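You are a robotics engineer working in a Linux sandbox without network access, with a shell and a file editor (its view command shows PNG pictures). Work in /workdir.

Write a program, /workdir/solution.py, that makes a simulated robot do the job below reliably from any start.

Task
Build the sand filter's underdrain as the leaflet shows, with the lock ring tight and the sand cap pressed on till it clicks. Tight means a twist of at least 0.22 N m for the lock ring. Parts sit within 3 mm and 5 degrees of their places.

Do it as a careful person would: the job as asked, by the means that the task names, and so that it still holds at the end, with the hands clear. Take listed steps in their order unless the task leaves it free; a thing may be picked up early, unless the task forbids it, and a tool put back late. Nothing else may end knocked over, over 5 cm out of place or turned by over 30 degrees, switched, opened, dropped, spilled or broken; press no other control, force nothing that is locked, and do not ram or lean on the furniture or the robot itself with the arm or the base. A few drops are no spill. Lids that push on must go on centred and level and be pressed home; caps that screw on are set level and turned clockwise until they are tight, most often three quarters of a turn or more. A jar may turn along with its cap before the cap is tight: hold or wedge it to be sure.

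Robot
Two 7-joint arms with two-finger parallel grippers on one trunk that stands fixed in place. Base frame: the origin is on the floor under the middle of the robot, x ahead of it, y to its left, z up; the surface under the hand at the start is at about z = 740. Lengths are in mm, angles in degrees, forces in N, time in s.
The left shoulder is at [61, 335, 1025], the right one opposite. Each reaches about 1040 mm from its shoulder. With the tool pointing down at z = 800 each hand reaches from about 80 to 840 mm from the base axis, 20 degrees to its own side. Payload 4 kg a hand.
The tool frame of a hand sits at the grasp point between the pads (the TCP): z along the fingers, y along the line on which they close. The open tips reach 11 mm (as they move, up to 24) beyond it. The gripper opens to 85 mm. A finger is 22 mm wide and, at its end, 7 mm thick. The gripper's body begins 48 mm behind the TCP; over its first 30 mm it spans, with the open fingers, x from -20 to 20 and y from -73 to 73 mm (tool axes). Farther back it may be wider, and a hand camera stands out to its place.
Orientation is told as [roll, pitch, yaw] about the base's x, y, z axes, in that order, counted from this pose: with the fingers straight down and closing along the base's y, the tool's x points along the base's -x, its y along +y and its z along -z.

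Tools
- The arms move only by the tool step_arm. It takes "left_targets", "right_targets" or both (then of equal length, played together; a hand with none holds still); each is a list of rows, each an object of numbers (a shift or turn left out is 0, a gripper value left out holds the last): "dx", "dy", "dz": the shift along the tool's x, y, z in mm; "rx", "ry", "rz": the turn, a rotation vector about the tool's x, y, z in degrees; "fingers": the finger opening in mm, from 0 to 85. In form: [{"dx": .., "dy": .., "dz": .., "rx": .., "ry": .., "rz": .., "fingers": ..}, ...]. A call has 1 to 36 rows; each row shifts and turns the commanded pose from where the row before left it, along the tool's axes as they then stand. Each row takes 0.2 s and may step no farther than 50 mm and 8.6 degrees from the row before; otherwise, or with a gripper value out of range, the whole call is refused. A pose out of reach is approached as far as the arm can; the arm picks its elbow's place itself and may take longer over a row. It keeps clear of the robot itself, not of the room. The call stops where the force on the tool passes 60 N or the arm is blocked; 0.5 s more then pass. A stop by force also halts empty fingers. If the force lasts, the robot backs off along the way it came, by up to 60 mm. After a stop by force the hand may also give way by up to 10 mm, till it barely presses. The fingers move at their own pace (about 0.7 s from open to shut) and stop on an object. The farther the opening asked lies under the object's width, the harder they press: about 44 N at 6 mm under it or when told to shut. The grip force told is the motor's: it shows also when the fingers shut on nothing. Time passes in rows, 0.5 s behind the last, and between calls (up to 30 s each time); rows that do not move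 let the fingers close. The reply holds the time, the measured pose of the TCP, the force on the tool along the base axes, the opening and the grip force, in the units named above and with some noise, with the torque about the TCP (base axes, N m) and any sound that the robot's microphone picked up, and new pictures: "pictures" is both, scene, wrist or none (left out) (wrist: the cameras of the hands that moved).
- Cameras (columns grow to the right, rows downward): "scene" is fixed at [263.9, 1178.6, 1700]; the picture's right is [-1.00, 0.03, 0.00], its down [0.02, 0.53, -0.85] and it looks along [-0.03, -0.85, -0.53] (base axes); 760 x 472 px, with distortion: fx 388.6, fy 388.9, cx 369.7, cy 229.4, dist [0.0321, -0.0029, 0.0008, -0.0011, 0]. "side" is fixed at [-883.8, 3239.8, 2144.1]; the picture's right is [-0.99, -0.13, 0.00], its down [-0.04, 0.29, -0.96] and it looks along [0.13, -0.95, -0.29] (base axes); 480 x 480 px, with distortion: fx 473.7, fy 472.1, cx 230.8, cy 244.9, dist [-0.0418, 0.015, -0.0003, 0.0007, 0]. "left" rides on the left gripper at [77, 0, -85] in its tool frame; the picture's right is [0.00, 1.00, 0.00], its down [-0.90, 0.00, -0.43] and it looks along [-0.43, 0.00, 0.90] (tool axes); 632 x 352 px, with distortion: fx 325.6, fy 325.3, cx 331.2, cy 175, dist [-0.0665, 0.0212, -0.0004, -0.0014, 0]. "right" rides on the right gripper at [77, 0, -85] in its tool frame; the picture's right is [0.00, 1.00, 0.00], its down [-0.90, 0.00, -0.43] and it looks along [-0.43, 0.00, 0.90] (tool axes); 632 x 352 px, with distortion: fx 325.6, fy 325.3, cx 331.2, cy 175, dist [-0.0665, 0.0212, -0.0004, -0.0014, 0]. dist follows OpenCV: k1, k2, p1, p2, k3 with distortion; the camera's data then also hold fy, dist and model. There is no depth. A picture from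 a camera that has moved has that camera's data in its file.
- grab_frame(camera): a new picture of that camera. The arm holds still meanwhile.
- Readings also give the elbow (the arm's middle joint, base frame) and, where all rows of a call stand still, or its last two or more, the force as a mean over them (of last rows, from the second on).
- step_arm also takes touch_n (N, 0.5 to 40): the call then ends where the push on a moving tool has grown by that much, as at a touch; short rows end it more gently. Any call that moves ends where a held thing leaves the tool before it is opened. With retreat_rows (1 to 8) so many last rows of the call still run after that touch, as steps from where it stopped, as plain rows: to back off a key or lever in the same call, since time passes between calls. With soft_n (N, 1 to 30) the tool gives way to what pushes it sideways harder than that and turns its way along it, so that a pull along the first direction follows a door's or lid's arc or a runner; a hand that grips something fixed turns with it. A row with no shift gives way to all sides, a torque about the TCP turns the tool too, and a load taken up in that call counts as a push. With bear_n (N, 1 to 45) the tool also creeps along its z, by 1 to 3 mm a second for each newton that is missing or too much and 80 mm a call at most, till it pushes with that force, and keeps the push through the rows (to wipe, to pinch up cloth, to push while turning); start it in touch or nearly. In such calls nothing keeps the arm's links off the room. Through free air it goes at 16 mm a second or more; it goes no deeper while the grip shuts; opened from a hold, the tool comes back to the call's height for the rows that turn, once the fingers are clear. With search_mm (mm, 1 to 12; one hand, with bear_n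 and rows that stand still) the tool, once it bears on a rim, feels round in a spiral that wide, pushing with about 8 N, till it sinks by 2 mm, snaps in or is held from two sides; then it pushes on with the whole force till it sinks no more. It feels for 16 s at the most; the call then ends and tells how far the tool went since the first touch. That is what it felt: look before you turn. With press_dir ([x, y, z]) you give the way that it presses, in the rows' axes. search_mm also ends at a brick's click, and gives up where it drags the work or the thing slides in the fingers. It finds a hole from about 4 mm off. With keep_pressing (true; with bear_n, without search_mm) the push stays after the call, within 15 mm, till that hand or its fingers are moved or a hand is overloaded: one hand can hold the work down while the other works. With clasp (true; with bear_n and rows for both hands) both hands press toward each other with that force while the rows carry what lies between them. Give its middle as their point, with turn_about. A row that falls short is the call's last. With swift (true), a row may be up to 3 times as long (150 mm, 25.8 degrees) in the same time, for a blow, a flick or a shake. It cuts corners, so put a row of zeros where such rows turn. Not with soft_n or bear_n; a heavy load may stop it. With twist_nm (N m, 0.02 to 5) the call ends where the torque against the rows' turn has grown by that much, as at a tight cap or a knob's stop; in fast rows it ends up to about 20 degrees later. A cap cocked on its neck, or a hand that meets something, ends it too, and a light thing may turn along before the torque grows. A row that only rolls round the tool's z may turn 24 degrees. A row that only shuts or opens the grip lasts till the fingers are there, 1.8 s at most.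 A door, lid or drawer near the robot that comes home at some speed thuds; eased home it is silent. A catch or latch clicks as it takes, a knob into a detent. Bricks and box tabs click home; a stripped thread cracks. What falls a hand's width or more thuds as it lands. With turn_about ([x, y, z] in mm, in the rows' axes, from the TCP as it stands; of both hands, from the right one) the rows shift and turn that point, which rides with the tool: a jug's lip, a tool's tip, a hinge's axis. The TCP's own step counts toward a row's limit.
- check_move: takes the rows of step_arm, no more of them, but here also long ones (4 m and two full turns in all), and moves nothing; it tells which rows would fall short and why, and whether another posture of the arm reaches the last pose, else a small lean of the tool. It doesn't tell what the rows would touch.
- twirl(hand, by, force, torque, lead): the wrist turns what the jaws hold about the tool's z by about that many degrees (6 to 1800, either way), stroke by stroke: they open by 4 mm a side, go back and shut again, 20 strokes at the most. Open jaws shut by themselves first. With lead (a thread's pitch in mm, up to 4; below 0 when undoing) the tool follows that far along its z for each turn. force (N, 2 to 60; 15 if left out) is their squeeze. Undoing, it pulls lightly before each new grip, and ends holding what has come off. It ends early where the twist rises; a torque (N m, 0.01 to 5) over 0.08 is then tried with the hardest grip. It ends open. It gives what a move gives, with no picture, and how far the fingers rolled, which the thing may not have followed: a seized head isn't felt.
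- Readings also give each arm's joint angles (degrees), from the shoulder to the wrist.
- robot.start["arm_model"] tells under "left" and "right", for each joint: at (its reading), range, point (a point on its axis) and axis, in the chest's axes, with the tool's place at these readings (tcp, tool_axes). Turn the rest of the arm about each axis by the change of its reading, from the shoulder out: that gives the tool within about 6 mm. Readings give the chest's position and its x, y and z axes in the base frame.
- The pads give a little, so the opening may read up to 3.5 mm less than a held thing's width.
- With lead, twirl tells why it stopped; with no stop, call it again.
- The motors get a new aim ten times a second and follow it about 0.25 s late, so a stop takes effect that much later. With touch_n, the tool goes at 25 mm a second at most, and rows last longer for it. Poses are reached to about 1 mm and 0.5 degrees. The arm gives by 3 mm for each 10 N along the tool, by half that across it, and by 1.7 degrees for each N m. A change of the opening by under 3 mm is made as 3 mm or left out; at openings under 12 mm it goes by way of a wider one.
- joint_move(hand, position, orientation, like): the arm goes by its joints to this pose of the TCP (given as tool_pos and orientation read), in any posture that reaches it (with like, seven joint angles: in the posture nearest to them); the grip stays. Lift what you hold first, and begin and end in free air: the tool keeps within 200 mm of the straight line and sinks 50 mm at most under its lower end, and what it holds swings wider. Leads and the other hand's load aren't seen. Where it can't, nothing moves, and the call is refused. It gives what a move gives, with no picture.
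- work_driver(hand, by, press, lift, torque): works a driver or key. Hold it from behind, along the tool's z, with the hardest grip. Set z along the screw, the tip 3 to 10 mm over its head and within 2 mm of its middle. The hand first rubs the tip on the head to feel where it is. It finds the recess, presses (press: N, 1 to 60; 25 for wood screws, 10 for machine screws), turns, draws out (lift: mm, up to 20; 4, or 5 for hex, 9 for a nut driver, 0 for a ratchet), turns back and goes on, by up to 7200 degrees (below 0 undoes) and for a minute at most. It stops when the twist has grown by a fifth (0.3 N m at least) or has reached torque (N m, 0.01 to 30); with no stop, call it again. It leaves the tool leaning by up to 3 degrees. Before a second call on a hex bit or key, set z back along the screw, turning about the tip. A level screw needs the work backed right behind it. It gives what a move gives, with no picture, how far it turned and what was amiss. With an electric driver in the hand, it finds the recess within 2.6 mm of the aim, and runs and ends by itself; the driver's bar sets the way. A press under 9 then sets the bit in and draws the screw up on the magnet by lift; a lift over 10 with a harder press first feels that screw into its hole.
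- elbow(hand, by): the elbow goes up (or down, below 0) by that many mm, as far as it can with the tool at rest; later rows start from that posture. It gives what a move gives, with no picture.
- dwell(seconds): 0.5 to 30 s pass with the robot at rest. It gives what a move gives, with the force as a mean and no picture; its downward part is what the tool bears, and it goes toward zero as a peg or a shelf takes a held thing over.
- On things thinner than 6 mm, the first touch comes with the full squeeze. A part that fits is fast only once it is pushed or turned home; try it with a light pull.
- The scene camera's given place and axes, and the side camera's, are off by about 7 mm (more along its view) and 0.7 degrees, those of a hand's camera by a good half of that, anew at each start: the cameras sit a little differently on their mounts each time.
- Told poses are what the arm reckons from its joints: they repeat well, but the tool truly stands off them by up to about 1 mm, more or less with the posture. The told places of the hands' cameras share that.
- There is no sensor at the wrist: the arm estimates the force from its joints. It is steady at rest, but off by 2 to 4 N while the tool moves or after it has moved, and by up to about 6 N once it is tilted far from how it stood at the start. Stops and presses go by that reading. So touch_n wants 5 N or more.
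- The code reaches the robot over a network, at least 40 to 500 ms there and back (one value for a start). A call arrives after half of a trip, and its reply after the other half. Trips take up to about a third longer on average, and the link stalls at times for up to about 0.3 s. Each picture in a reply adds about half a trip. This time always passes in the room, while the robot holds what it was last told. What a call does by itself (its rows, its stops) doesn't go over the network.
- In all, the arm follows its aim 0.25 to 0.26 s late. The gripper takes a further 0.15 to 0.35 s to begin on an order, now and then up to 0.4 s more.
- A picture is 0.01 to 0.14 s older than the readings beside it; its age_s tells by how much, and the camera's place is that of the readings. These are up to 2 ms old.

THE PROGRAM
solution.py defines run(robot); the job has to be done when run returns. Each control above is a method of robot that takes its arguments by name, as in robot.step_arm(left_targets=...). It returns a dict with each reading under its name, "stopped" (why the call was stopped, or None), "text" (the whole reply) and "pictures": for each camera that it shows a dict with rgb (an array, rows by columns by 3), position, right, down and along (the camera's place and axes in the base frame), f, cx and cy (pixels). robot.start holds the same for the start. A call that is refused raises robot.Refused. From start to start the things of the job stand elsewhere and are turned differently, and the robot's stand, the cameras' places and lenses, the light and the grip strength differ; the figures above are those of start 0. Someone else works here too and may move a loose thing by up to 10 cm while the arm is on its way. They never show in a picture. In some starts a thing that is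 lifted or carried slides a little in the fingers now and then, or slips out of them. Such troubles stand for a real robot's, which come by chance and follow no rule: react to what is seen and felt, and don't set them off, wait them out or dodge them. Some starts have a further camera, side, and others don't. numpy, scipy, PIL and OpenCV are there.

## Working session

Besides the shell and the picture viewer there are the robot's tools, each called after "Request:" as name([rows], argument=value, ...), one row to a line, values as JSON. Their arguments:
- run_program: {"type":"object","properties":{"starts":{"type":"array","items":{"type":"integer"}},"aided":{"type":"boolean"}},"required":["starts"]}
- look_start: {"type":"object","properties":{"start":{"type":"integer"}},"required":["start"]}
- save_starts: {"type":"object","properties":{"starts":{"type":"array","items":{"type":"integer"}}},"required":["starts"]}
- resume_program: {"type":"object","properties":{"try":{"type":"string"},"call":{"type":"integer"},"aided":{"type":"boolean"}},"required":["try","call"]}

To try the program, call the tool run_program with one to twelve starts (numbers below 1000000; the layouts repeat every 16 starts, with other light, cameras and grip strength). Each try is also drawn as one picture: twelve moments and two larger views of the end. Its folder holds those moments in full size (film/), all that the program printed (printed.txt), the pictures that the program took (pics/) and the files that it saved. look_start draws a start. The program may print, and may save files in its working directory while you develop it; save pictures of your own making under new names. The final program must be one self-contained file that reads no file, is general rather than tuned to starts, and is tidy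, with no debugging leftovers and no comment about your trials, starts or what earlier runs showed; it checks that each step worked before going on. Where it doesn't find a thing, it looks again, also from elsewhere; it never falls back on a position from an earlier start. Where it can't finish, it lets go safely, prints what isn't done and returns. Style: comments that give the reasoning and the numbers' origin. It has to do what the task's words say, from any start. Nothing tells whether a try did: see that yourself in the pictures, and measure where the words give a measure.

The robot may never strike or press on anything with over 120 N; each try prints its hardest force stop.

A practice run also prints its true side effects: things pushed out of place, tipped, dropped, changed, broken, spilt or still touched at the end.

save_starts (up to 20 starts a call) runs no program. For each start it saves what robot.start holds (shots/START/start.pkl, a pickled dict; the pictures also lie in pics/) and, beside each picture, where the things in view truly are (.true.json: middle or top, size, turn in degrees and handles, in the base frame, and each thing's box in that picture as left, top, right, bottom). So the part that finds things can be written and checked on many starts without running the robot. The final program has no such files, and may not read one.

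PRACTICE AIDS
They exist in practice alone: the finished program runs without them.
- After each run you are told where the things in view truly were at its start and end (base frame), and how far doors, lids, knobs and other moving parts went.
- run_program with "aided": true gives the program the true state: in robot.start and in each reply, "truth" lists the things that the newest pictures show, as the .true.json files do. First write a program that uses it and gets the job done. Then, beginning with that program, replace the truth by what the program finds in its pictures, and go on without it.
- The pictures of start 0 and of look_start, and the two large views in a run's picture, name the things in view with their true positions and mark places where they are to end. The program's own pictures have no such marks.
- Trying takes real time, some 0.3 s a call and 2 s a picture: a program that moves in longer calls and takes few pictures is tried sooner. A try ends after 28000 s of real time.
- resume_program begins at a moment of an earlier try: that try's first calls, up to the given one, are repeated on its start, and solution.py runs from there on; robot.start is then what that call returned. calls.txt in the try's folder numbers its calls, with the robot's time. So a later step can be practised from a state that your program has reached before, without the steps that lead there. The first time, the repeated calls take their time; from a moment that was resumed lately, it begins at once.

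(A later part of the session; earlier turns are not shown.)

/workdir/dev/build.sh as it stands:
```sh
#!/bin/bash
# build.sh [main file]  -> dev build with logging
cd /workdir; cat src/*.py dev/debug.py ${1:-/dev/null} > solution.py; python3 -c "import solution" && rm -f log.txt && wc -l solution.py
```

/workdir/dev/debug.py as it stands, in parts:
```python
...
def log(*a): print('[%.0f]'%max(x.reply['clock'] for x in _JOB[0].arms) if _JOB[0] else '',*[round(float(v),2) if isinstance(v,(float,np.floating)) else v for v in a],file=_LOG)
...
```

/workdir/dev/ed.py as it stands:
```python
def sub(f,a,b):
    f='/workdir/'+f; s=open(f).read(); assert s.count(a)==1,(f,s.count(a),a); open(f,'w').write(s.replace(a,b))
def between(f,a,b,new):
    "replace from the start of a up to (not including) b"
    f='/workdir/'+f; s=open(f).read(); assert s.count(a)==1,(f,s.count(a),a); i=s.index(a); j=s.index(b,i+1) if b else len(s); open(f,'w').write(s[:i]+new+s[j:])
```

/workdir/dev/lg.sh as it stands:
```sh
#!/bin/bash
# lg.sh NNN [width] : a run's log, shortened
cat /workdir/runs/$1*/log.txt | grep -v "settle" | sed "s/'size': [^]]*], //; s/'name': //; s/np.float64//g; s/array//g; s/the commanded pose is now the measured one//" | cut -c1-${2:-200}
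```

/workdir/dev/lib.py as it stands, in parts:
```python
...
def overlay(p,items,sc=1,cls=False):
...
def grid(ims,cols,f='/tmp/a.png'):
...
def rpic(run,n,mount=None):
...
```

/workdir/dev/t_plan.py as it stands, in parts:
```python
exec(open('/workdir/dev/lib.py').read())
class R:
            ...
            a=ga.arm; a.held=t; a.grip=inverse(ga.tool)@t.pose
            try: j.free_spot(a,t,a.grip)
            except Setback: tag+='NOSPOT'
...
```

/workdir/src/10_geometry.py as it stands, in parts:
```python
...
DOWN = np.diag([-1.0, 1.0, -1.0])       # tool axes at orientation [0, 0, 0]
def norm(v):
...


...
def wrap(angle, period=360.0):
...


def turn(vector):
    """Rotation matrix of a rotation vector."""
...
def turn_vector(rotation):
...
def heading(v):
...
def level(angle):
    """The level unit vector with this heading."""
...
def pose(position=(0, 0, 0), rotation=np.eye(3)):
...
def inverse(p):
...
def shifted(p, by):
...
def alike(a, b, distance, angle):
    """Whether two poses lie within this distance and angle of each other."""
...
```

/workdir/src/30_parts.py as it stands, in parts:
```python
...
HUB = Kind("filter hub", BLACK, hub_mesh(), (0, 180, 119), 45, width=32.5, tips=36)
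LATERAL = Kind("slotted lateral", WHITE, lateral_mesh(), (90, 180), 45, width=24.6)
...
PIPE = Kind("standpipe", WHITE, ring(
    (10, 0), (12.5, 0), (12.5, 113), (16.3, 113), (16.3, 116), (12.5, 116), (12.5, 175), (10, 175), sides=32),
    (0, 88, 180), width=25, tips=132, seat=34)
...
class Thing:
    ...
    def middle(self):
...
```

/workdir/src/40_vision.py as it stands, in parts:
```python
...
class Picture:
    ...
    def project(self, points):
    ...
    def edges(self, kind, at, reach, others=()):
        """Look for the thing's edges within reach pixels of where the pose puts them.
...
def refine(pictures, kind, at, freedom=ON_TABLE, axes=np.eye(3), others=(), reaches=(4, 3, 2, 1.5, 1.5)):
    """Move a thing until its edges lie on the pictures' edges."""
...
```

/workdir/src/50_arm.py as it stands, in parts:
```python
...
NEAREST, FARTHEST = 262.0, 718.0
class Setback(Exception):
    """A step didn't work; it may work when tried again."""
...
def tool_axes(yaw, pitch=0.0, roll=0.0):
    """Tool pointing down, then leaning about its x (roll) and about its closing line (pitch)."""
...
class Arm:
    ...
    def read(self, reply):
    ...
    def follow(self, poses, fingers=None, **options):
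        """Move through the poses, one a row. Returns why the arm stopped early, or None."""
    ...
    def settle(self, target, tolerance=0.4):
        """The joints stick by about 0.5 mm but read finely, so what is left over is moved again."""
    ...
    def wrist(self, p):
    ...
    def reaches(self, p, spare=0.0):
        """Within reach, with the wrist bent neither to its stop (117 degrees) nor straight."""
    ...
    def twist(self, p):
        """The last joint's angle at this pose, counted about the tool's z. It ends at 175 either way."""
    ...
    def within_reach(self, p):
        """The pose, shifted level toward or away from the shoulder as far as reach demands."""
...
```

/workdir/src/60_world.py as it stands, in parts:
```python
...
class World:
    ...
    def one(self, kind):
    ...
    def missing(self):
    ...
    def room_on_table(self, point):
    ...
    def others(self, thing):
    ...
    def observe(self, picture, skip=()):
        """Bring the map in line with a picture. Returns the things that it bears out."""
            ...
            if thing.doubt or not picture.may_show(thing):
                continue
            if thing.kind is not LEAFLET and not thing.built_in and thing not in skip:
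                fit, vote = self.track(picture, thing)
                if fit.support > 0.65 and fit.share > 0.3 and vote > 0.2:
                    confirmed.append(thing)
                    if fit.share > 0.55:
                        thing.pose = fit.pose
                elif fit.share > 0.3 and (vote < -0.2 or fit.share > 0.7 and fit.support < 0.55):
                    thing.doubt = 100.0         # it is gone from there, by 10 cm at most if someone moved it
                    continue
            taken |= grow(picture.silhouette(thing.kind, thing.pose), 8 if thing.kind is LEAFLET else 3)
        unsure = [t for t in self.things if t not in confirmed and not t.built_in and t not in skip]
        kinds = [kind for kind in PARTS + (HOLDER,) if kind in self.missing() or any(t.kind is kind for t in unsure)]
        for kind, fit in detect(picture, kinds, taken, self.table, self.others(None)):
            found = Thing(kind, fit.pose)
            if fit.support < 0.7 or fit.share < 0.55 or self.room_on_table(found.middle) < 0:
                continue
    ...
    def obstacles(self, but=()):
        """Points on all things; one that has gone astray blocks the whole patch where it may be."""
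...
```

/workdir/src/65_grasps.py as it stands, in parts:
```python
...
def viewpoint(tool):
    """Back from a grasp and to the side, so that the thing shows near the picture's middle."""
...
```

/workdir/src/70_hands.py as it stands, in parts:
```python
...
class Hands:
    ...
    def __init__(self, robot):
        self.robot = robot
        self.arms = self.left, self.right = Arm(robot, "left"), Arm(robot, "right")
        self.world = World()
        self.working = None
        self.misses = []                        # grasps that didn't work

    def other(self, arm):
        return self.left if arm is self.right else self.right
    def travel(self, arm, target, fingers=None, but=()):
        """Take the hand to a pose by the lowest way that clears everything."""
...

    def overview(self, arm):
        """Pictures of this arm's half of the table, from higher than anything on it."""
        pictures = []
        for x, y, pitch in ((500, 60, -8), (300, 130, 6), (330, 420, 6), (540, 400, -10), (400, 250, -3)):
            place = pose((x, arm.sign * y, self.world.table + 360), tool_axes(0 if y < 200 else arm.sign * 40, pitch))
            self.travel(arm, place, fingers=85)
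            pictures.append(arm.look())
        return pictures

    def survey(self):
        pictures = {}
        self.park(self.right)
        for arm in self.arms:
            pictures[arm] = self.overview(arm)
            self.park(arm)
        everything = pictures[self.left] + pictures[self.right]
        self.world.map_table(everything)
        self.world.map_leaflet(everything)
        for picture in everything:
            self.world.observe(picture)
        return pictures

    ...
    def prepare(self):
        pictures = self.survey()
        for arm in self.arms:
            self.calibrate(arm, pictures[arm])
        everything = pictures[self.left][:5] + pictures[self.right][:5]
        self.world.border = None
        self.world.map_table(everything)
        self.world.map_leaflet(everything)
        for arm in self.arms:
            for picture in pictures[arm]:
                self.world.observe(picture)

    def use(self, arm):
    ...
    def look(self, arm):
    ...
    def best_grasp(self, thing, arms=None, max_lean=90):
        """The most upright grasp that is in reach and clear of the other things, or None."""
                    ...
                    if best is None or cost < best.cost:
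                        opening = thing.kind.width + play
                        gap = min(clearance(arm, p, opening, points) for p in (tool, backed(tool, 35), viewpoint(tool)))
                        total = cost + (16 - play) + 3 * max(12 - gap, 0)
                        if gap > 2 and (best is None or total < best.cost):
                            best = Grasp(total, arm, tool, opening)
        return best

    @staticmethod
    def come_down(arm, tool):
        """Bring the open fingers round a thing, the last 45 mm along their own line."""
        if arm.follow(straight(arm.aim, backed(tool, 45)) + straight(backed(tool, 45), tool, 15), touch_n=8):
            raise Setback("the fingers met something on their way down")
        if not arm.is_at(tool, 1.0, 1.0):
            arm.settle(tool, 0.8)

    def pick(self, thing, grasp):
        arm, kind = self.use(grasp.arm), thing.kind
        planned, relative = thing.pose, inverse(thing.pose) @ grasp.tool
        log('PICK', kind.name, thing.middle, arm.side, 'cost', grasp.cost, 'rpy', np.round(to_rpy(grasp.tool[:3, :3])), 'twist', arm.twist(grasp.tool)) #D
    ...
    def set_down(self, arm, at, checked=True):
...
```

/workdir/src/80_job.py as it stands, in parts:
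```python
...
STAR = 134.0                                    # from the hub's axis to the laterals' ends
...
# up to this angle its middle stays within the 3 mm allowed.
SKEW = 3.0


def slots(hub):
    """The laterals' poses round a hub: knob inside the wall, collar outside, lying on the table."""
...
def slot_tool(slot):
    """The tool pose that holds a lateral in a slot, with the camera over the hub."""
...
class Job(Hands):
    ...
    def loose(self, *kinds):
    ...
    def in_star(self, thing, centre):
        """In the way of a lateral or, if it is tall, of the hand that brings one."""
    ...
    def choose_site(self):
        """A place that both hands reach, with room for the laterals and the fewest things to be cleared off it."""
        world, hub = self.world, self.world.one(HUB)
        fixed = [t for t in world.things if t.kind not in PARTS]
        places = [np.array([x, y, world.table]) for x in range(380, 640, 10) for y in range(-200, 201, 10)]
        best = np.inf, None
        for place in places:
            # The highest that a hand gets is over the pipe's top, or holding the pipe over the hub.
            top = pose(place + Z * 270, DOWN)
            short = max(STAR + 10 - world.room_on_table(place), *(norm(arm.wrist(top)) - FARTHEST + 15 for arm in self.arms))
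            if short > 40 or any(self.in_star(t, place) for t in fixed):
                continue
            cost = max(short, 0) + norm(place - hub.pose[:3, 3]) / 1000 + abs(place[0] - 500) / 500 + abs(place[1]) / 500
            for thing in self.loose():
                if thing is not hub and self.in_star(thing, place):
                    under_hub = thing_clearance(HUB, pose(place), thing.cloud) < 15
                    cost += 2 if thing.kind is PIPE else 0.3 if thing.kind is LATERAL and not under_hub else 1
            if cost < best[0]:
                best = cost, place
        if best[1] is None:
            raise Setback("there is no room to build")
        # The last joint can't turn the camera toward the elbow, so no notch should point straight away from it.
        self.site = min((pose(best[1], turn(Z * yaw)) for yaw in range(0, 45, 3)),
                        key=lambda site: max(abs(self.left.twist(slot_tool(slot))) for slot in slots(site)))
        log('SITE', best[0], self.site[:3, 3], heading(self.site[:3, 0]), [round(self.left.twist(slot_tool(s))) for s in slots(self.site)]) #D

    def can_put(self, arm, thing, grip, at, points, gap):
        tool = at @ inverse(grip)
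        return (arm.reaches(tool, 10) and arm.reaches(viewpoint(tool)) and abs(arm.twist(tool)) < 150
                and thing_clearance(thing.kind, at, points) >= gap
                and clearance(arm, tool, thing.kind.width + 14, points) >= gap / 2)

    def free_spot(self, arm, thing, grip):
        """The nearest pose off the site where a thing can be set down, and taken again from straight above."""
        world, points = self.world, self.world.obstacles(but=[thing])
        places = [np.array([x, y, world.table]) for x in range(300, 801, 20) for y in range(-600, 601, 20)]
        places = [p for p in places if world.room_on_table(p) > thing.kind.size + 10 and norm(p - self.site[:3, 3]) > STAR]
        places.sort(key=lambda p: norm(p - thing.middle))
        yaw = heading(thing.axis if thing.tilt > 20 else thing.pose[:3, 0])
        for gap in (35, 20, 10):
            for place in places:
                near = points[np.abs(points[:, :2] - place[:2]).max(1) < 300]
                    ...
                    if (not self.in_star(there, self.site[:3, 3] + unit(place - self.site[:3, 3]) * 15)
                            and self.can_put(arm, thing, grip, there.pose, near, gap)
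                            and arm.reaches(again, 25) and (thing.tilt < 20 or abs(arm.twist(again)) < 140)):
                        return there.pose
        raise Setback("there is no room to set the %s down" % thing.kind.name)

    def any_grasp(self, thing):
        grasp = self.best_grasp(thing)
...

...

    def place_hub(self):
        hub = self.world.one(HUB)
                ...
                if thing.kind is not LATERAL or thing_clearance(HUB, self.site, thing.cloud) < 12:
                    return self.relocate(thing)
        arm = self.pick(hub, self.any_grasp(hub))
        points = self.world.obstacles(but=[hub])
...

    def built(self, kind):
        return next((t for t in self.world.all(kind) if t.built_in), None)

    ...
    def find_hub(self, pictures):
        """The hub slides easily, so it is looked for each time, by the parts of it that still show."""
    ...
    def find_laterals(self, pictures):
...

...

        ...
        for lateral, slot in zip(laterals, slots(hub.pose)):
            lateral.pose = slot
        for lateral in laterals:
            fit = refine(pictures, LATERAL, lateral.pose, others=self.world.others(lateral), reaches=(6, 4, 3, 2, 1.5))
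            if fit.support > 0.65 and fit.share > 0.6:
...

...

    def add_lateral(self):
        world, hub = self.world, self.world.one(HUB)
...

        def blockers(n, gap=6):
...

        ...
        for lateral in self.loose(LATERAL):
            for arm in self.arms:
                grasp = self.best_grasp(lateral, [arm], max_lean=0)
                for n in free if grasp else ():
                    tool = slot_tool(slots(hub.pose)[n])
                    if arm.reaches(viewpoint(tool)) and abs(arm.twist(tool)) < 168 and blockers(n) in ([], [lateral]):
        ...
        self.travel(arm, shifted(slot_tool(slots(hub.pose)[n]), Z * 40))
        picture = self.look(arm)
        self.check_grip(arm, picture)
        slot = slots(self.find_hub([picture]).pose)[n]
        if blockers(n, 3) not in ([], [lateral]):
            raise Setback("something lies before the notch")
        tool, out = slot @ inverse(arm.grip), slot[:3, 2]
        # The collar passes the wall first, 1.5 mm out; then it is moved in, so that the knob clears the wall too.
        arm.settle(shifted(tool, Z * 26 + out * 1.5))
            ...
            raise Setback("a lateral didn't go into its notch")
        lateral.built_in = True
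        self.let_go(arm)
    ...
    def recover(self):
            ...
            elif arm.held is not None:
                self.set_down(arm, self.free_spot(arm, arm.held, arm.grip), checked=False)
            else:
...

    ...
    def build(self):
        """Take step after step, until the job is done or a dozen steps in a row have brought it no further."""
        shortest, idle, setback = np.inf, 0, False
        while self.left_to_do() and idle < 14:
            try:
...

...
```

View /tmp/a.png

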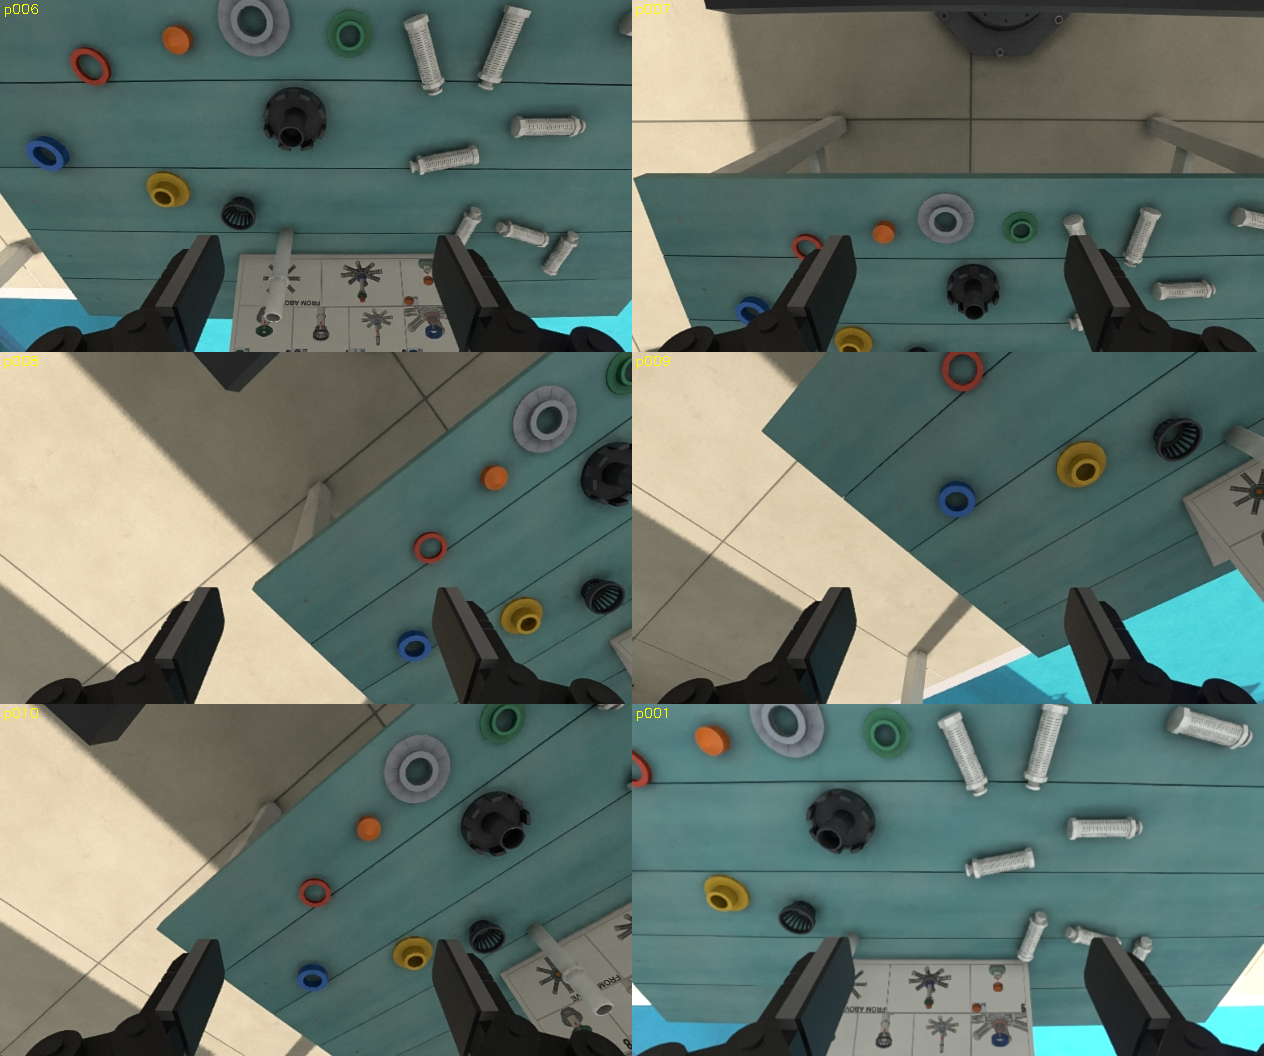

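```bash
cd /workdir
cat > /tmp/e.py <<'EOF'
import sys; sys.path.insert(0,'/workdir/dev')
from ed import *
f='src/70_hands.py'
between(f,'    def overview(self, arm):','    def survey(self):','''    def overview(self, arm, shift=0.0, spin=0.0):
        """Pictures of this arm's half of the table, from higher than anything on it.

        The last looks straight down before the leaflet, against which white parts don't show from the front."""
        pictures = []
        for x, y, yaw, pitch in ((500, 60, 0, -8), (330, 420, 40, 6), (540, 400, 40, -10), (400, 250, 40, -3),
                                 (460, 230, 180, 18), (770, 200, 180, 25)):
            place = pose((x + shift, arm.sign * (y + shift), self.world.table + 360), tool_axes(arm.sign * (yaw + spin), pitch))
            self.travel(arm, arm.within_reach(place), fingers=85)
            pictures.append(arm.look())
        return pictures

''')
sub(f,'''        everything = pictures[self.left][:5] + pictures[self.right][:5]
''','''        everything = pictures[self.left][:6] + pictures[self.right][:6]
''')
sub(f,'''        self.look(arm)
        if thing.doubt or not alike(planned, thing.pose, 10, 10):
''','''        if thing not in self.world.observe(arm.look()):
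            thing.doubt = max(thing.doubt, 30.0)
        if thing.doubt or not alike(planned, thing.pose, 10, 10):
''')
sub(f,'''        for arm in self.arms:
            if self.world.missing():
                for picture in self.overview(self.use(arm)):
''','''        self.searches += 1                      # each search looks from other places
        for arm in self.arms:
            if self.world.missing():
                for picture in self.overview(self.use(arm), wrap(self.searches * 47, 120), self.searches * 17 % 40):
''')
sub(f,'''        self.misses = []                        # grasps that didn't work
''','''        self.misses = []                        # grasps that didn't work
        self.searches = 0
''')
f='src/60_world.py'
sub(f,'''                elif fit.share > 0.3 and (vote < -0.2 or fit.share > 0.7 and fit.support < 0.55):
''','''                elif fit.share > 0.3 and (vote < -0.2 or fit.share > 0.7 and fit.support < 0.55 and thing.kind is not PIPE):
''')
f='src/80_job.py'
between(f,'''        # The collar passes the wall first''','''        lateral.built_in = True''','''        self.slip_in(arm, slot)
''')
sub(f,'''        tool, out = slot @ inverse(arm.grip), slot[:3, 2]
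        self.slip_in''','''        self.slip_in''')
sub(f,'''    def add_lateral(self):''','''    def slip_in(self, arm, slot):
        """Lower the held lateral into its notch. The wall has only 0.7 mm of play between collar and knob."""
        def at(up, out):
            return shifted(slot, Z * up + slot[:3, 2] * out) @ inverse(arm.grip)

        # The collar passes the wall first, well outside. Then the knob does, drawn inward.
        arm.settle(at(26, 1.5))
        stop = arm.follow([at(22, 1.5), at(17, 1.5), at(17, -0.2), at(17, -0.2), at(12, -0.2), at(8, 0.2), at(6, 0.7)], touch_n=7)
        log('   mid', stop, (arm.held.middle - slot[:3, 3]) @ slot[:3, :3]) #D
        # The collar catches 3 mm over the table unless the knob is drawn up against the wall.
        for out in (0.7, 1.5, 2.3) if not stop else ():
            arm.follow([at(5, out), at(2, out), at(-1, out), at(-4, out)], touch_n=7)
            log('   down', (arm.held.middle - slot[:3, 3]) @ slot[:3, :3], arm.force, arm.joints) #D
            if arm.held.middle[2] < slot[2, 3] + 1.8:
                return
        raise Setback("a lateral didn't go into its notch")

    def add_lateral(self):''')
EOF
python3 /tmp/e.py; sed -n '/def add_lateral/,/def line_up/p' src/80_job.py;  dev/lg.sh 024_start0 200 | grep -v "pic \|STATE" | tail -n +171 | cut -c1-170 | grep -v "closed\|at grasp\|INSERT"
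```

```text
    def add_lateral(self):
        world, hub = self.world, self.world.one(HUB)
        free = [n for n, slot in enumerate(slots(hub.pose))
                if not any(t.built_in and norm(t.middle - slot[:3, 3]) < 20 for t in world.all(LATERAL))]

        def blockers(n, gap=6):
            slot = slots(hub.pose)[n]
            return [t for t in self.loose() if thing_clearance(LATERAL, slot, t.cloud) < gap
                    or gap_to_boxes(hand_boxes(LATERAL.width + 14), carry(inverse(slot_tool(slot)), t.cloud)) < gap]

        options = []
        for lateral in self.loose(LATERAL):
            for arm in self.arms:
                grasp = self.best_grasp(lateral, [arm], max_lean=0)
                for n in free if grasp else ():
                    tool = slot_tool(slots(hub.pose)[n])
                    if arm.reaches(viewpoint(tool)) and abs(arm.twist(tool)) < 168 and blockers(n) in ([], [lateral]):
                        cost = (grasp.cost + abs(arm.twist(tool) - arm.twist(grasp.tool)) / 60
                                - 30 * self.in_star(lateral, hub.middle))
                        options.append((cost, lateral, grasp, n))
        if not options:
            in_the_way = [t for n in free for t in blockers(n)]
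            return self.relocate((in_the_way + self.loose(LATERAL))[0])
        _, lateral, grasp, n = min(options, key=lambda option: option[0])
        arm = self.pick(lateral, grasp)
        log('INSERT', n, 'twist', arm.twist(slot_tool(slots(hub.pose)[n]))) #D
        self.travel(arm, shifted(slot_tool(slots(hub.pose)[n]), Z * 40))
        picture = self.look(arm)
        self.check_grip(arm, picture)
        slot = slots(self.find_hub([picture]).pose)[n]
        if blockers(n, 3) not in ([], [lateral]):
            raise Setback("something lies before the notch")
        self.slip_in(arm, slot)
        lateral.built_in = True
        self.let_go(arm)
        picture = arm.look()
        slot = slots(self.find_hub([picture]).pose)[n]
        fit = refine([picture], LATERAL, slot, others=world.others(lateral))
        log('   seated', fit.support, fit.share, (fit.pose[:3, 3] - slot[:3, 3]) @ slot[:3, :3], angle_between(fit.pose[:3, 2], slot[:3, 2])) #D
        lateral.pose = fit.pose
        if fit.support < 0.6 or norm(lateral.middle - slot[:3, 3]) > 6:
            lateral.built_in, lateral.doubt = False, 30.0
            raise Setback("a lateral doesn't lie in its notch")

    def line_up(self, arm, twist):
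[532]    refit filter hub 0.44 0.25 [596.3    7.83 740.38] moved [-0.31  0.28  0.  ] 0.05
[532] SETBACK the filter hub isn't where it was
[534] PICK slotted lateral [737.25 177.35 754.38] left cost 2.33 rpy [  0.  -0. -76.] twist -116.73
[550]    follow left {} [655.2  42.1 867.4] F [-0.1  0.9  1.6] open 13.2 stopped in row 7 (left hand): the held thing left the tool; 
[550] SETBACK left hand: stopped in row 7 (left hand): the held thing left the tool; 
[552] PICK slotted lateral [680.1   81.9  754.38] left cost 2.36 rpy [  0.  -0. -84.] twist -117.77
[563]    grip [ 0.28 -0.   13.92] free 0.88 0.73 [-0.1 -0.1  0.2] [ 0.   -0.09  0.1 ] 23.5
[563]    refit filter hub 0.8 0.38 [597.06   7.05 740.38] moved [ 0.45 -0.51  0.  ] -1.22
[566]    mid None [-16.87   0.04  -0.05]
[568]    down [-3.76  0.61 -0.51] [-0.4  0.7  0.8] [50.5, 66.0, 35.0, 52.2, -33.4, 69.7, -102.3]
[568] SETBACK a lateral didn't go into its notch
[577]    set down 25.5 [ 460.09 -220.01  754.38] wanted [ 460.   -220.    754.38]
[580] PICK slotted lateral [ 460.09 -220.26  754.38] left cost 0.0 rpy [  0.  -0. 126.] twist 0.14
[593]    grip [-0.38 -0.   13.12] free 0.9 0.73 [-0.38 -0.25  0.73] [-0.   -0.36 -0.13] 23.5
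[593]    refit filter hub 0.77 0.39 [597.41   7.17 740.38] moved [0.35 0.12 0.  ] 0.1
[596]    mid None [-16.03  -0.57  -0.13]
[598]    down [-3.23  0.09 -0.61] [-0.6  0.8  0.6] [49.6, 65.8, 32.7, 51.9, -31.3, 69.5, -103.5]
[598] SETBACK a lateral didn't go into its notch
[608]    set down 25.3 [ 459.92 -220.9   753.55] wanted [ 460.   -220.    754.38]
[611] PICK slotted lateral [ 459.72 -221.07  754.38] left cost 0.0 rpy [  0.  -0. 126.] twist -0.19
[625]    grip [ 0.18 -0.   13.22] free 0.91 0.73 [-0.33 -0.65  1.19] [-0.   -0.14 -0.03] 23.5
[625]    refit filter hub 0.78 0.38 [597.47   8.14 740.38] moved [0.06 0.97 0.  ] 0.07
[627]    mid None [-16.58  -0.1    0.16]
[629]    down [-2.88  0.57 -0.38] [-0.5  1.1  1.3] [48.7, 65.3, 30.5, 52.1, -29.4, 68.7, -104.1]
[632]    refit filter hub 0.68 0.25 [597.53   7.67 740.38] moved [ 0.05 -0.47  0.  ] 0.17
[632]    seated 0.75 1.0 [0.   0.27 0.5 ] 0.2
[632] PICK slotted lateral [628.16 321.23 754.38] left cost 6.88 rpy [ 0. -0. 38.] twist 140.38
[648]    grip [-0.14 -0.   13.92] free 0.87 0.74 [0.01 0.49 0.13] [ 0.   -0.01  0.09] 23.5
[648]    refit filter hub 0.78 0.38 [597.67   7.84 740.38] moved [0.14 0.17 0.  ] 0.36
[654]    mid None [-16.29  -0.18  -0.83]
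[656]    down [ 0.71 -0.14 -0.4 ] [-0.7  0.   0.2] [17.3, 65.4, -19.2, 50.8, 19.2, 66.1, 110.5]
[659]    refit filter hub 0.63 0.25 [597.14   7.97 740.38] moved [-0.53  0.13  0.  ] -0.41
[659]    seated 0.85 0.97 [-0.    0.18 -0.64] 0.08
[663] PICK slotted lateral [454.14 191.4  754.46] right cost 10.27 rpy [ 0. -0.  1.] twist -128.52
[670]    call elbow {'by': 53.923095874136834} [474.  191.8 838.9] [43.8, 62.0, -23.5, 45.6, 21.2, 75.5, 120.5] F [-0.2 -2.  -0.5] 
[680]    grip [-0.15 -0.   12.94] free 0.96 0.64 [-0.12 -0.39  0.82] [ 0.    0.55 -0.12] 23.5
[680]    refit filter hub 0.8 0.43 [597.34   7.92 740.46] moved [ 0.2  -0.05  0.  ] 0.04
[684]    mid None [-16.94  -0.38  -0.31]
[686]    down [1.17 0.79 0.13] [-0.2 -1.7  4.7] [20.0, 62.1, -11.7, 56.9, 11.9, 61.8, 94.8]
[689]    refit filter hub 0.85 0.34 [597.5    7.71 740.46] moved [ 0.17 -0.21  0.  ] 0.22
[689]    seated 0.91 0.95 [ 0.    0.4  -0.26] 0.06
[694] PICK slotted lateral [774.67 280.03 754.38] left cost 6.23 rpy [  0.  -0. 164.] twist 11.27
[707] RELOCATE
[708]    grip [ 0.29 -0.   12.92] free 0.81 0.73 [-0.01 -0.15  0.21] [-0.   -0.12  0.03] 23.5
[711]    set down 24.8 [740.29 279.67 754.17] wanted [740.   280.   754.38]
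[714] PICK slotted lateral [740.85 279.74 754.38] left cost 0.22 rpy [  0.  -0. 164.] twist 11.04
[721] RELOCATE
[722]    grip [-0.09 -0.   13.22] free 0.83 0.72 [-0.1   0.08  0.13] [ 0.   -0.02 -0.04] 23.5
[725]    set down 25.0 [739.94 279.82 754.15] wanted [740.   280.   754.38]
[728] PICK slotted lateral [740.38 279.74 754.38] left cost 0.22 rpy [  0.  -0. 164.] twist 11.01
[736] RELOCATE
[736]    grip [-0.08 -0.   13.62] free 0.85 0.73 [-0.1   0.13  0.13] [-0.   -0.08 -0.  ] 23.5
[740]    set down 25.1 [740.84 279.4  754.25] wanted [740.   280.   754.38]
[742] PICK slotted lateral [740.58 279.51 754.38] left cost 0.22 rpy [  0.  -0. 164.] twist 11.03
[751] RELOCATE
[752]    grip [-0.52 -0.   12.42] free 0.86 0.73 [-0.15 -0.11  0.38] [-0.   -0.18 -0.05] 23.5
[755]    set down 25.0 [740.19 279.7  754.21] wanted [740.   280.   754.38]
[758] PICK slotted lateral [740.42 280.69 754.38] left cost 0.23 rpy [  0.  -0. 164.] twist 11.39
[765] RELOCATE
[766]    grip [ 0.13 -0.   14.02] free 0.88 0.74 [ 0.47  0.13 -0.58] [ 0.    0.16 -0.17] 24.0
[769]    set down 24.6 [740.72 278.65 754.66] wanted [740.   280.   754.38]
[772] PICK slotted lateral [739.95 279.93 754.38] left cost 0.22 rpy [  0.  -0. 164.] twist 11.09
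[780] RELOCATE
[781]    grip [-0.05 -0.   13.62] free 0.84 0.75 [-0.04 -0.19  0.13] [-0.   -0.16  0.15] 24.0
[784]    set down 24.7 [740.15 279.96 754.36] wanted [740.   280.   754.38]
[787] PICK slotted lateral [740.16 279.78 754.38] left cost 0.22 rpy [  0.  -0. 164.] twist 10.89
[794] RELOCATE
[796]    grip [ 0.68 -0.   12.92] free 0.85 0.73 [ 0.12  0.13 -0.1 ] [ 0.    0.01 -0.03] 23.5
[798]    set down 24.8 [740.47 279.51 754.68] wanted [740.   280.   754.38]
[801] PICK slotted lateral [740.16 279.84 754.38] left cost 0.22 rpy [  0.  -0. 164.] twist 11.17
[809] RELOCATE
[810]    grip [-0.1  -0.   12.82] free 0.84 0.72 [-0.02  0.02  0.19] [-0.   -0.06 -0.03] 23.5
[812]    set down 25.3 [740.05 278.89 754.19] wanted [740.   280.   754.38]
[815] PICK slotted lateral [739.83 278.99 754.38] left cost 0.22 rpy [  0.  -0. 164.] twist 11.17
[823] RELOCATE
[824]    grip [ 0.32 -0.   13.22] free 0.83 0.73 [-0.12 -0.16  0.2 ] [-0.   -0.07  0.01] 23.5
[827]    set down 25.2 [740.34 280.51 754.08] wanted [740.   280.   754.38]
[830] PICK slotted lateral [739.46 280.17 754.38] left cost 0.22 rpy [  0.  -0. 164.] twist 11.22
[837] RELOCATE
[838]    grip [-0.7  -0.   13.22] free 0.86 0.73 [ 0.05 -0.12  0.12] [ 0.   -0.23  0.01] 23.5
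[841]    set down 25.4 [740.61 279.54 754.17] wanted [740.   280.   754.38]
[844] PICK slotted lateral [740.51 279.48 754.38] left cost 0.22 rpy [  0.  -0. 164.] twist 11.16
[851] RELOCATE
[852]    grip [-0.31 -0.   13.72] free 0.82 0.75 [-0.05  0.    0.42] [-0.01 -0.12  0.28] 24.0
[855]    set down 25.1 [741.2  279.46 754.06] wanted [740.   280.   754.38]
[858] PICK slotted lateral [740.5  279.46 754.38] left cost 0.22 rpy [  0.  -0. 164.] twist 10.99
[865] RELOCATE
[866]    grip [ 0.01 -0.   13.62] free 0.84 0.75 [-0.11 -0.22 -0.02] [-0.01  0.02  0.16] 24.0
[869]    set down 24.4 [741.24 279.59 754.51] wanted [740.   280.   754.38]
[872] PICK slotted lateral [740.26 279.7  754.38] left cost 0.22 rpy [  0.  -0. 165.] twist 10.81
[879] RELOCATE
[880]    grip [ 0.47 -0.   13.12] free 0.84 0.74 [-0.1  -0.06  0.08] [-0.   -0.03  0.11] 23.5
[883]    set down 25.0 [740.76 279.77 754.3 ] wanted [740.   280.   754.38]
[886] PICK slotted lateral [740.63 280.08 754.38] left cost 0.23 rpy [  0.  -0. 164.] twist 11.27
[893] RELOCATE
[894]    grip [ 0.19 -0.   13.42] free 0.86 0.73 [-0.2  -0.17  0.32] [-0.   -0.12 -0.09] 23.5
[897]    set down 24.3 [740.18 280.06 754.06] wanted [740.   280.   754.38]
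```

```bash
cd /workdir; grep -n "pic " runs/024_start0/log.txt | awk '$1 ~ /\[5(2|3|4|5)[0-9]\]/' ; export OMP_NUM_THREADS=1; python3 - <<'EOF'
exec(open('/workdir/dev/lib.py').read())
import re
L=[l for l in open('/workdir/runs/024_start0/log.txt') if ' pic ' in l]
ns=[int(l.split()[2]) for l in L if 521<=int(l[1:l.index(']')])<=553]
ims=[]
for n in ns[:6]:
    p,w=rpic('024_start0',n); hub=w.one(HUB)
    im=overlay(p,[]); e=p.edges(HUB,hub.pose,2,w.others(hub))
    for q,o,wt in zip(p.project(e.points[e.contour]),e.offset[e.contour],e.weight[e.contour]): cv2.circle(im,tuple(np.round(q).astype(int).tolist()),1,(0,255,255) if abs(o)<1 and wt>.3 else (255,0,255),-1)
    ims.append(im)
print(ns); grid(ims,2)
EOF
```

```text
305:[523]   pic 85 left [608.5  90.8 807.9]
313:[532]   pic 86 left [610.5 109.9 832.9]
317:[534]   pic 87 left [611.  110.3 833.2]
319:[541]   pic 88 left [743.1 158.  838.8]
321:[546]   pic 89 left [736.7 177.7 767.5]
328:[552]   pic 90 left [655.2  42.1 867.4]
330:[554]   pic 91 left [681.7  62.2 837.4]
331:[558]   pic 92 left [679.8  81.6 767.4]
[85, 86, 87, 88, 89, 90]
```

View /tmp/a.png

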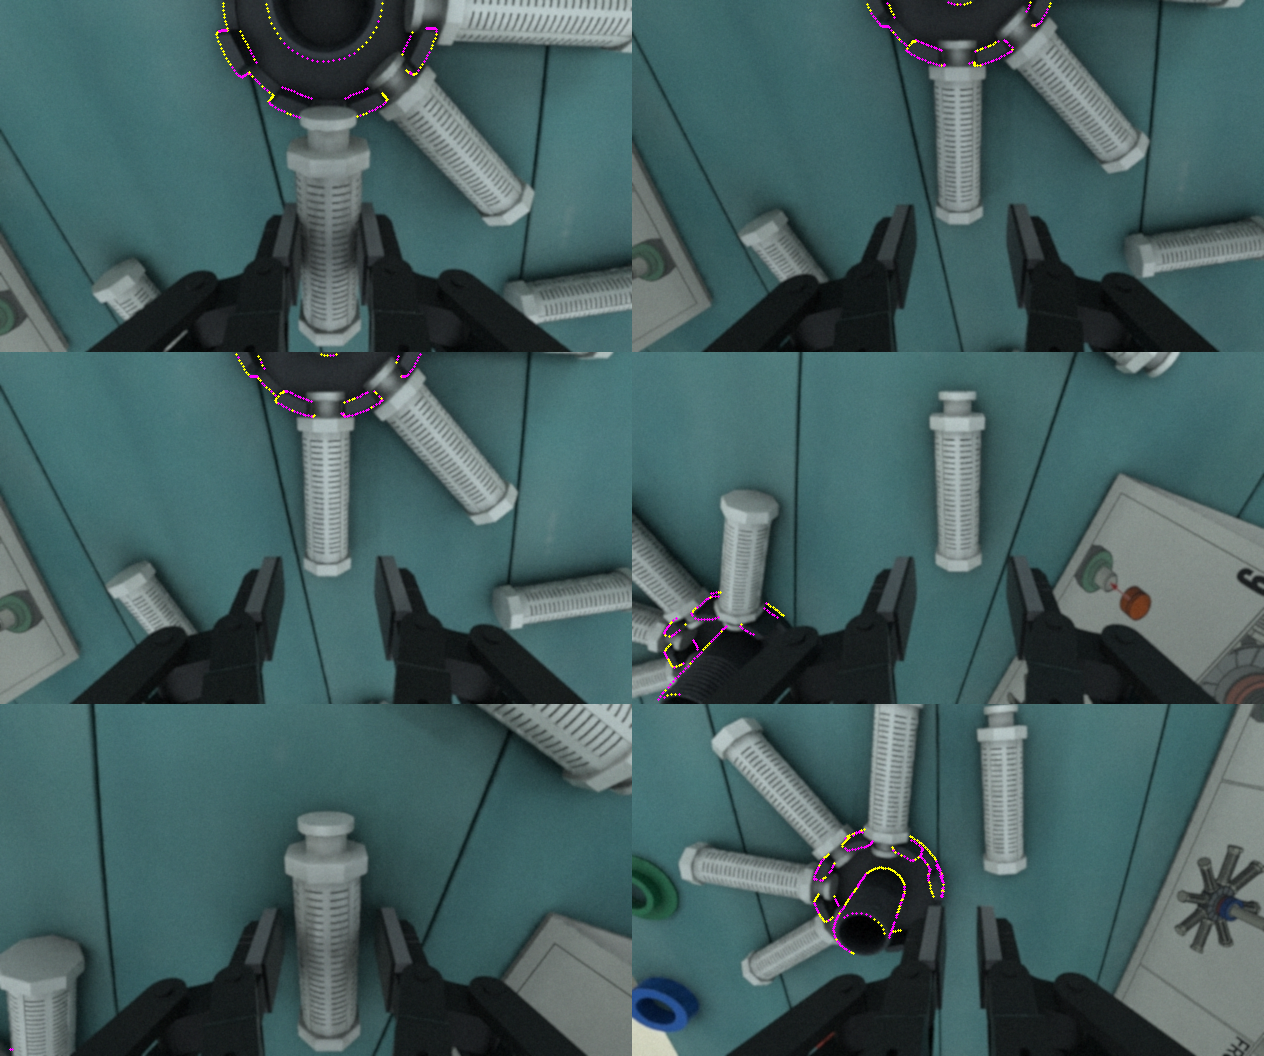

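```bash
cd /workdir; cat > /tmp/e.py <<'EOF'
import sys; sys.path.insert(0,'/workdir/dev')
from ed import *
f='src/80_job.py'
sub(f,'''        picture = arm.look()
        slot = slots(self.find_hub([picture]).pose)[n]
        fit = refine([picture], LATERAL, slot, others=world.others(lateral))
''','''        fit = refine([arm.look()], LATERAL, slot, others=world.others(lateral))
''')
sub(f,'''        lateral.pose = fit.pose
        if fit.support < 0.6 or norm(lateral.middle - slot[:3, 3]) > 6:
''','''        lateral.pose = slot
        if fit.support < 0.55 or not alike(fit.pose, slot, 6, 9):
''')
sub(f,'''        options = []
        for lateral in self.loose(LATERAL):
            for arm in self.arms:
                grasp = self.best_grasp(lateral, [arm], max_lean=0)
                for n in free if grasp else ():
                    tool = slot_tool(slots(hub.pose)[n])
                    if arm.reaches(viewpoint(tool)) and abs(arm.twist(tool)) < 168 and blockers(n) in ([], [lateral]):
                        cost = (grasp.cost + abs(arm.twist(tool) - arm.twist(grasp.tool)) / 60
                                - 30 * self.in_star(lateral, hub.middle))
                        options.append((cost, lateral, grasp, n))
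        if not options:
            in_the_way = [t for n in free for t in blockers(n)]
            return self.relocate((in_the_way + self.loose(LATERAL))[0])
''','''        tools = [slot_tool(slot) for slot in slots(hub.pose)]
        able = [(arm, n) for arm in self.arms for n in free
                if arm.reaches(shifted(tools[n], Z * 40), -5) and abs(arm.twist(tools[n])) < 170]
        if not able:
            raise Setback("a notch is out of reach")
        options = []
        for lateral in self.loose(LATERAL):
            grasps_by = {arm: self.best_grasp(lateral, [arm], max_lean=0) for arm in self.arms}
            for arm, n in able:
                grasp = grasps_by[arm]
                if grasp and blockers(n) in ([], [lateral]):
                    cost = grasp.cost + abs(arm.twist(tools[n]) - arm.twist(grasp.tool)) / 60 - 30 * self.in_star(lateral, hub.middle)
                    options.append((cost, lateral, grasp, n))
        if not options:
            in_the_way = [t for n in free for t in blockers(n) if t.kind is not LATERAL]
            return self.relocate_one(in_the_way + self.loose(LATERAL), able[0][0])
''')
sub(f,'''        self.travel(arm, shifted(slot_tool(slots(hub.pose)[n]), Z * 40))
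''','''        self.travel(arm, shifted(tools[n], Z * 40))
''')
sub(f,'''    def free_spot(self, arm, thing, grip):
        """The nearest pose off the site where a thing can be set down, and taken again from straight above."""
        world, points = self.world, self.world.obstacles(but=[thing])
''','''    def free_spot(self, arm, taker=None):
        """The nearest pose off the site where the held thing can be set down, and taken again from straight above."""
        world, thing, taker = self.world, arm.held, taker or arm
        points = world.obstacles(but=[thing])
''')
sub(f,'''                            and self.can_put(arm, thing, grip, there.pose, near, gap)
                            and arm.reaches(again, 25) and (thing.tilt < 20 or abs(arm.twist(again)) < 140)):
''','''                            and self.can_put(arm, there.pose, near, gap)
                            and taker.reaches(again, 25) and (thing.kind is not LATERAL or abs(taker.twist(again)) < 140)):
''')
sub(f,'''    def can_put(self, arm, thing, grip, at, points, gap):
        tool = at @ inverse(grip)
''','''    @staticmethod
    def can_put(arm, at, points, gap):
        thing, tool = arm.held, at @ inverse(arm.grip)
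''')
between(f,'    def any_grasp(self, thing):','    def place_hub(self):','''    def pick_one(self, things):
        """Pick up the first of these things that the fingers can get at, or else what lies nearest to it."""
        neighbours = sorted((t for t in self.loose() if norm(t.middle - things[0].middle) < 130),
                            key=lambda t: norm(t.middle - things[0].middle))
        for thing in things + neighbours:
            grasp = self.best_grasp(thing)
            if grasp:
                return self.pick(thing, grasp)
        raise Setback("the fingers can't get at the %s" % things[0].kind.name)

    def relocate(self, things, taker=None):
        arm = self.pick_one(things)
        log('RELOCATE') #D
        self.set_down(arm, self.free_spot(arm, taker))

''')
s=open('/workdir/'+f).read()
s=s.replace('self.relocate_one(','self.relocate(').replace('self.relocate(thing)','self.relocate([thing])')
s=s.replace('self.free_spot(arm, arm.held, arm.grip)','self.free_spot(arm)')
open('/workdir/'+f,'w').write(s)
between(f,'        arm = self.pick(hub, self.any_grasp(hub))','    def built(self, kind):','''        grasp = self.best_grasp(hub)
        if grasp is None:
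            return self.relocate([hub])
        arm, points = self.pick(hub, grasp), self.world.obstacles(but=[hub])
        poses = sorted((self.site @ pose(rotation=turn(Z * a)) for a in range(0, 360, 45)),
                       key=lambda p: norm(turn_vector(p[:3, :3] @ hub.pose[:3, :3].T)))
        poses = [p for p in poses if self.can_put(arm, p, points, 8)]
        self.set_down(arm, poses[0] if poses else self.free_spot(arm))
        hub.built_in = bool(poses) and not hub.doubt and norm(hub.pose[:3, 3] - self.site[:3, 3]) < 10
        return None

''')
sub(f,'''            short = max(STAR + 10 - world.room_on_table(place), *(norm(arm.wrist(top)) - FARTHEST + 15 for arm in self.arms))
''','''            # The left hand is to reach every notch; the farthest lies straight away from its shoulder.
            far = pose(place + level(heading(place - self.left.shoulder)) * (STAR - 50) + Z * 70, DOWN)
            spans = [norm(self.left.wrist(far))] + [norm(arm.wrist(top)) for arm in self.arms]
            short = max(STAR + 10 - world.room_on_table(place), max(spans) - FARTHEST + 15)
''')
sub(f,'''            if short > 40 or any(''','''            if short > 20 or any(''')
s=open('/workdir/dev/t_plan.py').read().replace('j.free_spot(a,t,a.grip)','j.free_spot(a)'); open('/workdir/dev/t_plan.py','w').write(s)
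EOF
python3 /tmp/e.py; export OMP_NUM_THREADS=1 OPENBLAS_NUM_THREADS=1; python3 dev/t_plan.py; dev/build.sh; grep -h -o '"name": "pipe holder[^}]*' shots/*/pics/*true.json | wc -l
```

```text
[ 248.83 -917.65] [1299.91  599.47]
0 16 [500.  30.] leaflet None ['lateral*', 'lateral*', 'standpipe(lean24)', 'shield*'] 2s
1 16 [460. 140.] leaflet None ['lateral(lean16)', 'lateral*', 'lateral(lean10)', 'lateral*', 'lateral(lean24)', 'standpipe(lean24)', 'basket(lean8)'] 2s
2 18 [420.  40.] leaflet (array([752., -79.]), 7) ['lateral*', 'lateral*', 'lateral*', 'lateral(lean0)', 'cap(lean8)'] 2s
3 18 [520.  90.] leaflet (array([712.,  -8.]), 5) ['lateral(lean0)', 'lateral*'] 1s
4 16 [410. 130.] leaflet None ['hub(lean16)', 'lateral(lean7)', 'lateral(lean0)', 'lateral*', 'standpipe(lean16)', 'shield(lean8)', 'cap(lean8)'] 2s
5 16 [ 400. -150.] leaflet None ['lateral(lean0)', 'lateral(lean0)', 'lateral(lean7)', 'lateral(lean14)', 'standpipe(lean8)'] 2s
6 16 [430. 180.] leaflet None ['lateral*', 'lateral*', 'lateral*', 'lateral(lean8)'] 2s
7 16 [450. 120.] leaflet None ['lateral*', 'lateral*(lean0)', 'lateral*'] 2s
8 16 [430.  60.] leaflet None ['lateral*', 'lateral*'] 1s
9 17 [400.  10.] leaflet None ['lateral*', 'lateral(lean0)', 'sealing*', 'standpipe(lean7)'] 2s
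10 16 [400.  90.] leaflet None ['hub(lean16)', 'lateral*', 'lateral(lean7)'] 2s
11 16 [420. 190.] leaflet None ['lateral*', 'cover(lean16)', 'shield(lean8)'] 1s
12 18 [540.  60.] leaflet (array([727., -66.]), -4) ['lateral*', 'lateral*', 'lateral*'] 2s
13 16 [400. 160.] leaflet None ['lateral*', 'lateral*', 'lateral*', 'lateral*'] 3s
14 16 [460. 130.] leaflet None ['lateral*', 'lateral(lean7)'] 1s
15 16 [570.   0.] leaflet None ['lateral(lean16)', 'lateral*', 'sealing*'] 2s
1999 solution.py
24
```

```bash
cd /workdir; cat > /tmp/e.py <<'EOF'
import sys; sys.path.insert(0,'/workdir/dev')
from ed import *
f='src/80_job.py'
sub(f,'''SKEW = 3.0
''','''SKEW = 3.0
PATIENCE = 14                                   # steps in a row that may bring the job no further
''')
sub(f,'idle < 14','idle < PATIENCE')
sub(f,'or a dozen steps in a row have brought it no further','or gets no further')
open('/workdir/dev/debug.py','a').write('PATIENCE=7\n')
EOF
python3 /tmp/e.py; dev/build.sh
```

```text
2001 solution.py
```

Request:
run_program(starts=[1], aided=true)

```text
start 1: the program ran to its end; ended at 792 s after 498 calls; force stops 0; side effects: none; picture: runs/025_start1/film.png
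truly, at the start (base frame, mm): filter hub middle [599.0, -111.0, 772.0], turned 0.0 degrees; slotted lateral middle [813.0, 182.0, 754.0], turned -10.0 degrees; slotted lateral middle [664.0, 113.0, 754.0], turned 103.0 degrees; slotted lateral middle [509.0, 61.0, 754.0], turned -156.0 degrees; slotted lateral middle [820.0, 292.0, 754.0], turned 70.0 degrees; slotted lateral middle [470.0, 361.0, 754.0], turned -101.0 degrees; slotted lateral middle [498.0, 157.0, 754.0], turned 171.0 degrees; slotted lateral middle [604.0, 259.0, 754.0], turned -88.0 degrees; slotted lateral middle [874.0, 390.0, 754.0], turned -5.0 degrees; hub cover middle [467.0, -156.0, 747.0], turned 17.0 degrees; sealing ring middle [522.0, -385.0, 744.0], turned -27.0 degrees; standpipe middle [827.0, -141.0, 827.0], turned 112.0 degrees; diffuser basket middle [766.0, -215.0, 756.0], turned 14.0 degrees; diffuser shield middle [484.0, -36.0, 746.0], turned -62.0 degrees; lock ring middle [656.0, -510.0, 748.0], turned 2.0 degrees; sand cap middle [488.0, -254.0, 751.0], turned -91.0 degrees
truly, at the end (base frame, mm): filter hub middle [579.0, 9.0, 772.0], turned -32.0 degrees; slotted lateral middle [561.0, 90.0, 754.0], turned 103.0 degrees; slotted lateral middle [661.0, 27.0, 754.0], turned 13.0 degrees; slotted lateral middle [509.0, 53.0, 754.0], turned 148.0 degrees; slotted lateral middle [624.0, 79.0, 754.0], turned 58.0 degrees; slotted lateral middle [535.0, -62.0, 754.0], turned -122.0 degrees; slotted lateral middle [498.0, -10.0, 754.0], turned -167.0 degrees; slotted lateral middle [598.0, -73.0, 754.0], turned -77.0 degrees; slotted lateral middle [650.0, -36.0, 754.0], turned -31.0 degrees; hub cover middle [579.0, 9.0, 771.0], turned 9.0 degrees; standpipe middle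 [580.0, 9.0, 861.0], turned 126.0 degrees; diffuser shield middle [579.0, 9.0, 927.0], turned -83.0 degrees; lock ring middle [579.0, 9.0, 794.0], turned 87.0 degrees
Setback: left hand: stopped in row 23 (left hand): the held thing left the tool; the commanded pose is now the measured one
The slotted lateral slipped out of the fingers.
The lock ring holds a twist of 0.38 N m.
The underdrain is built.
```

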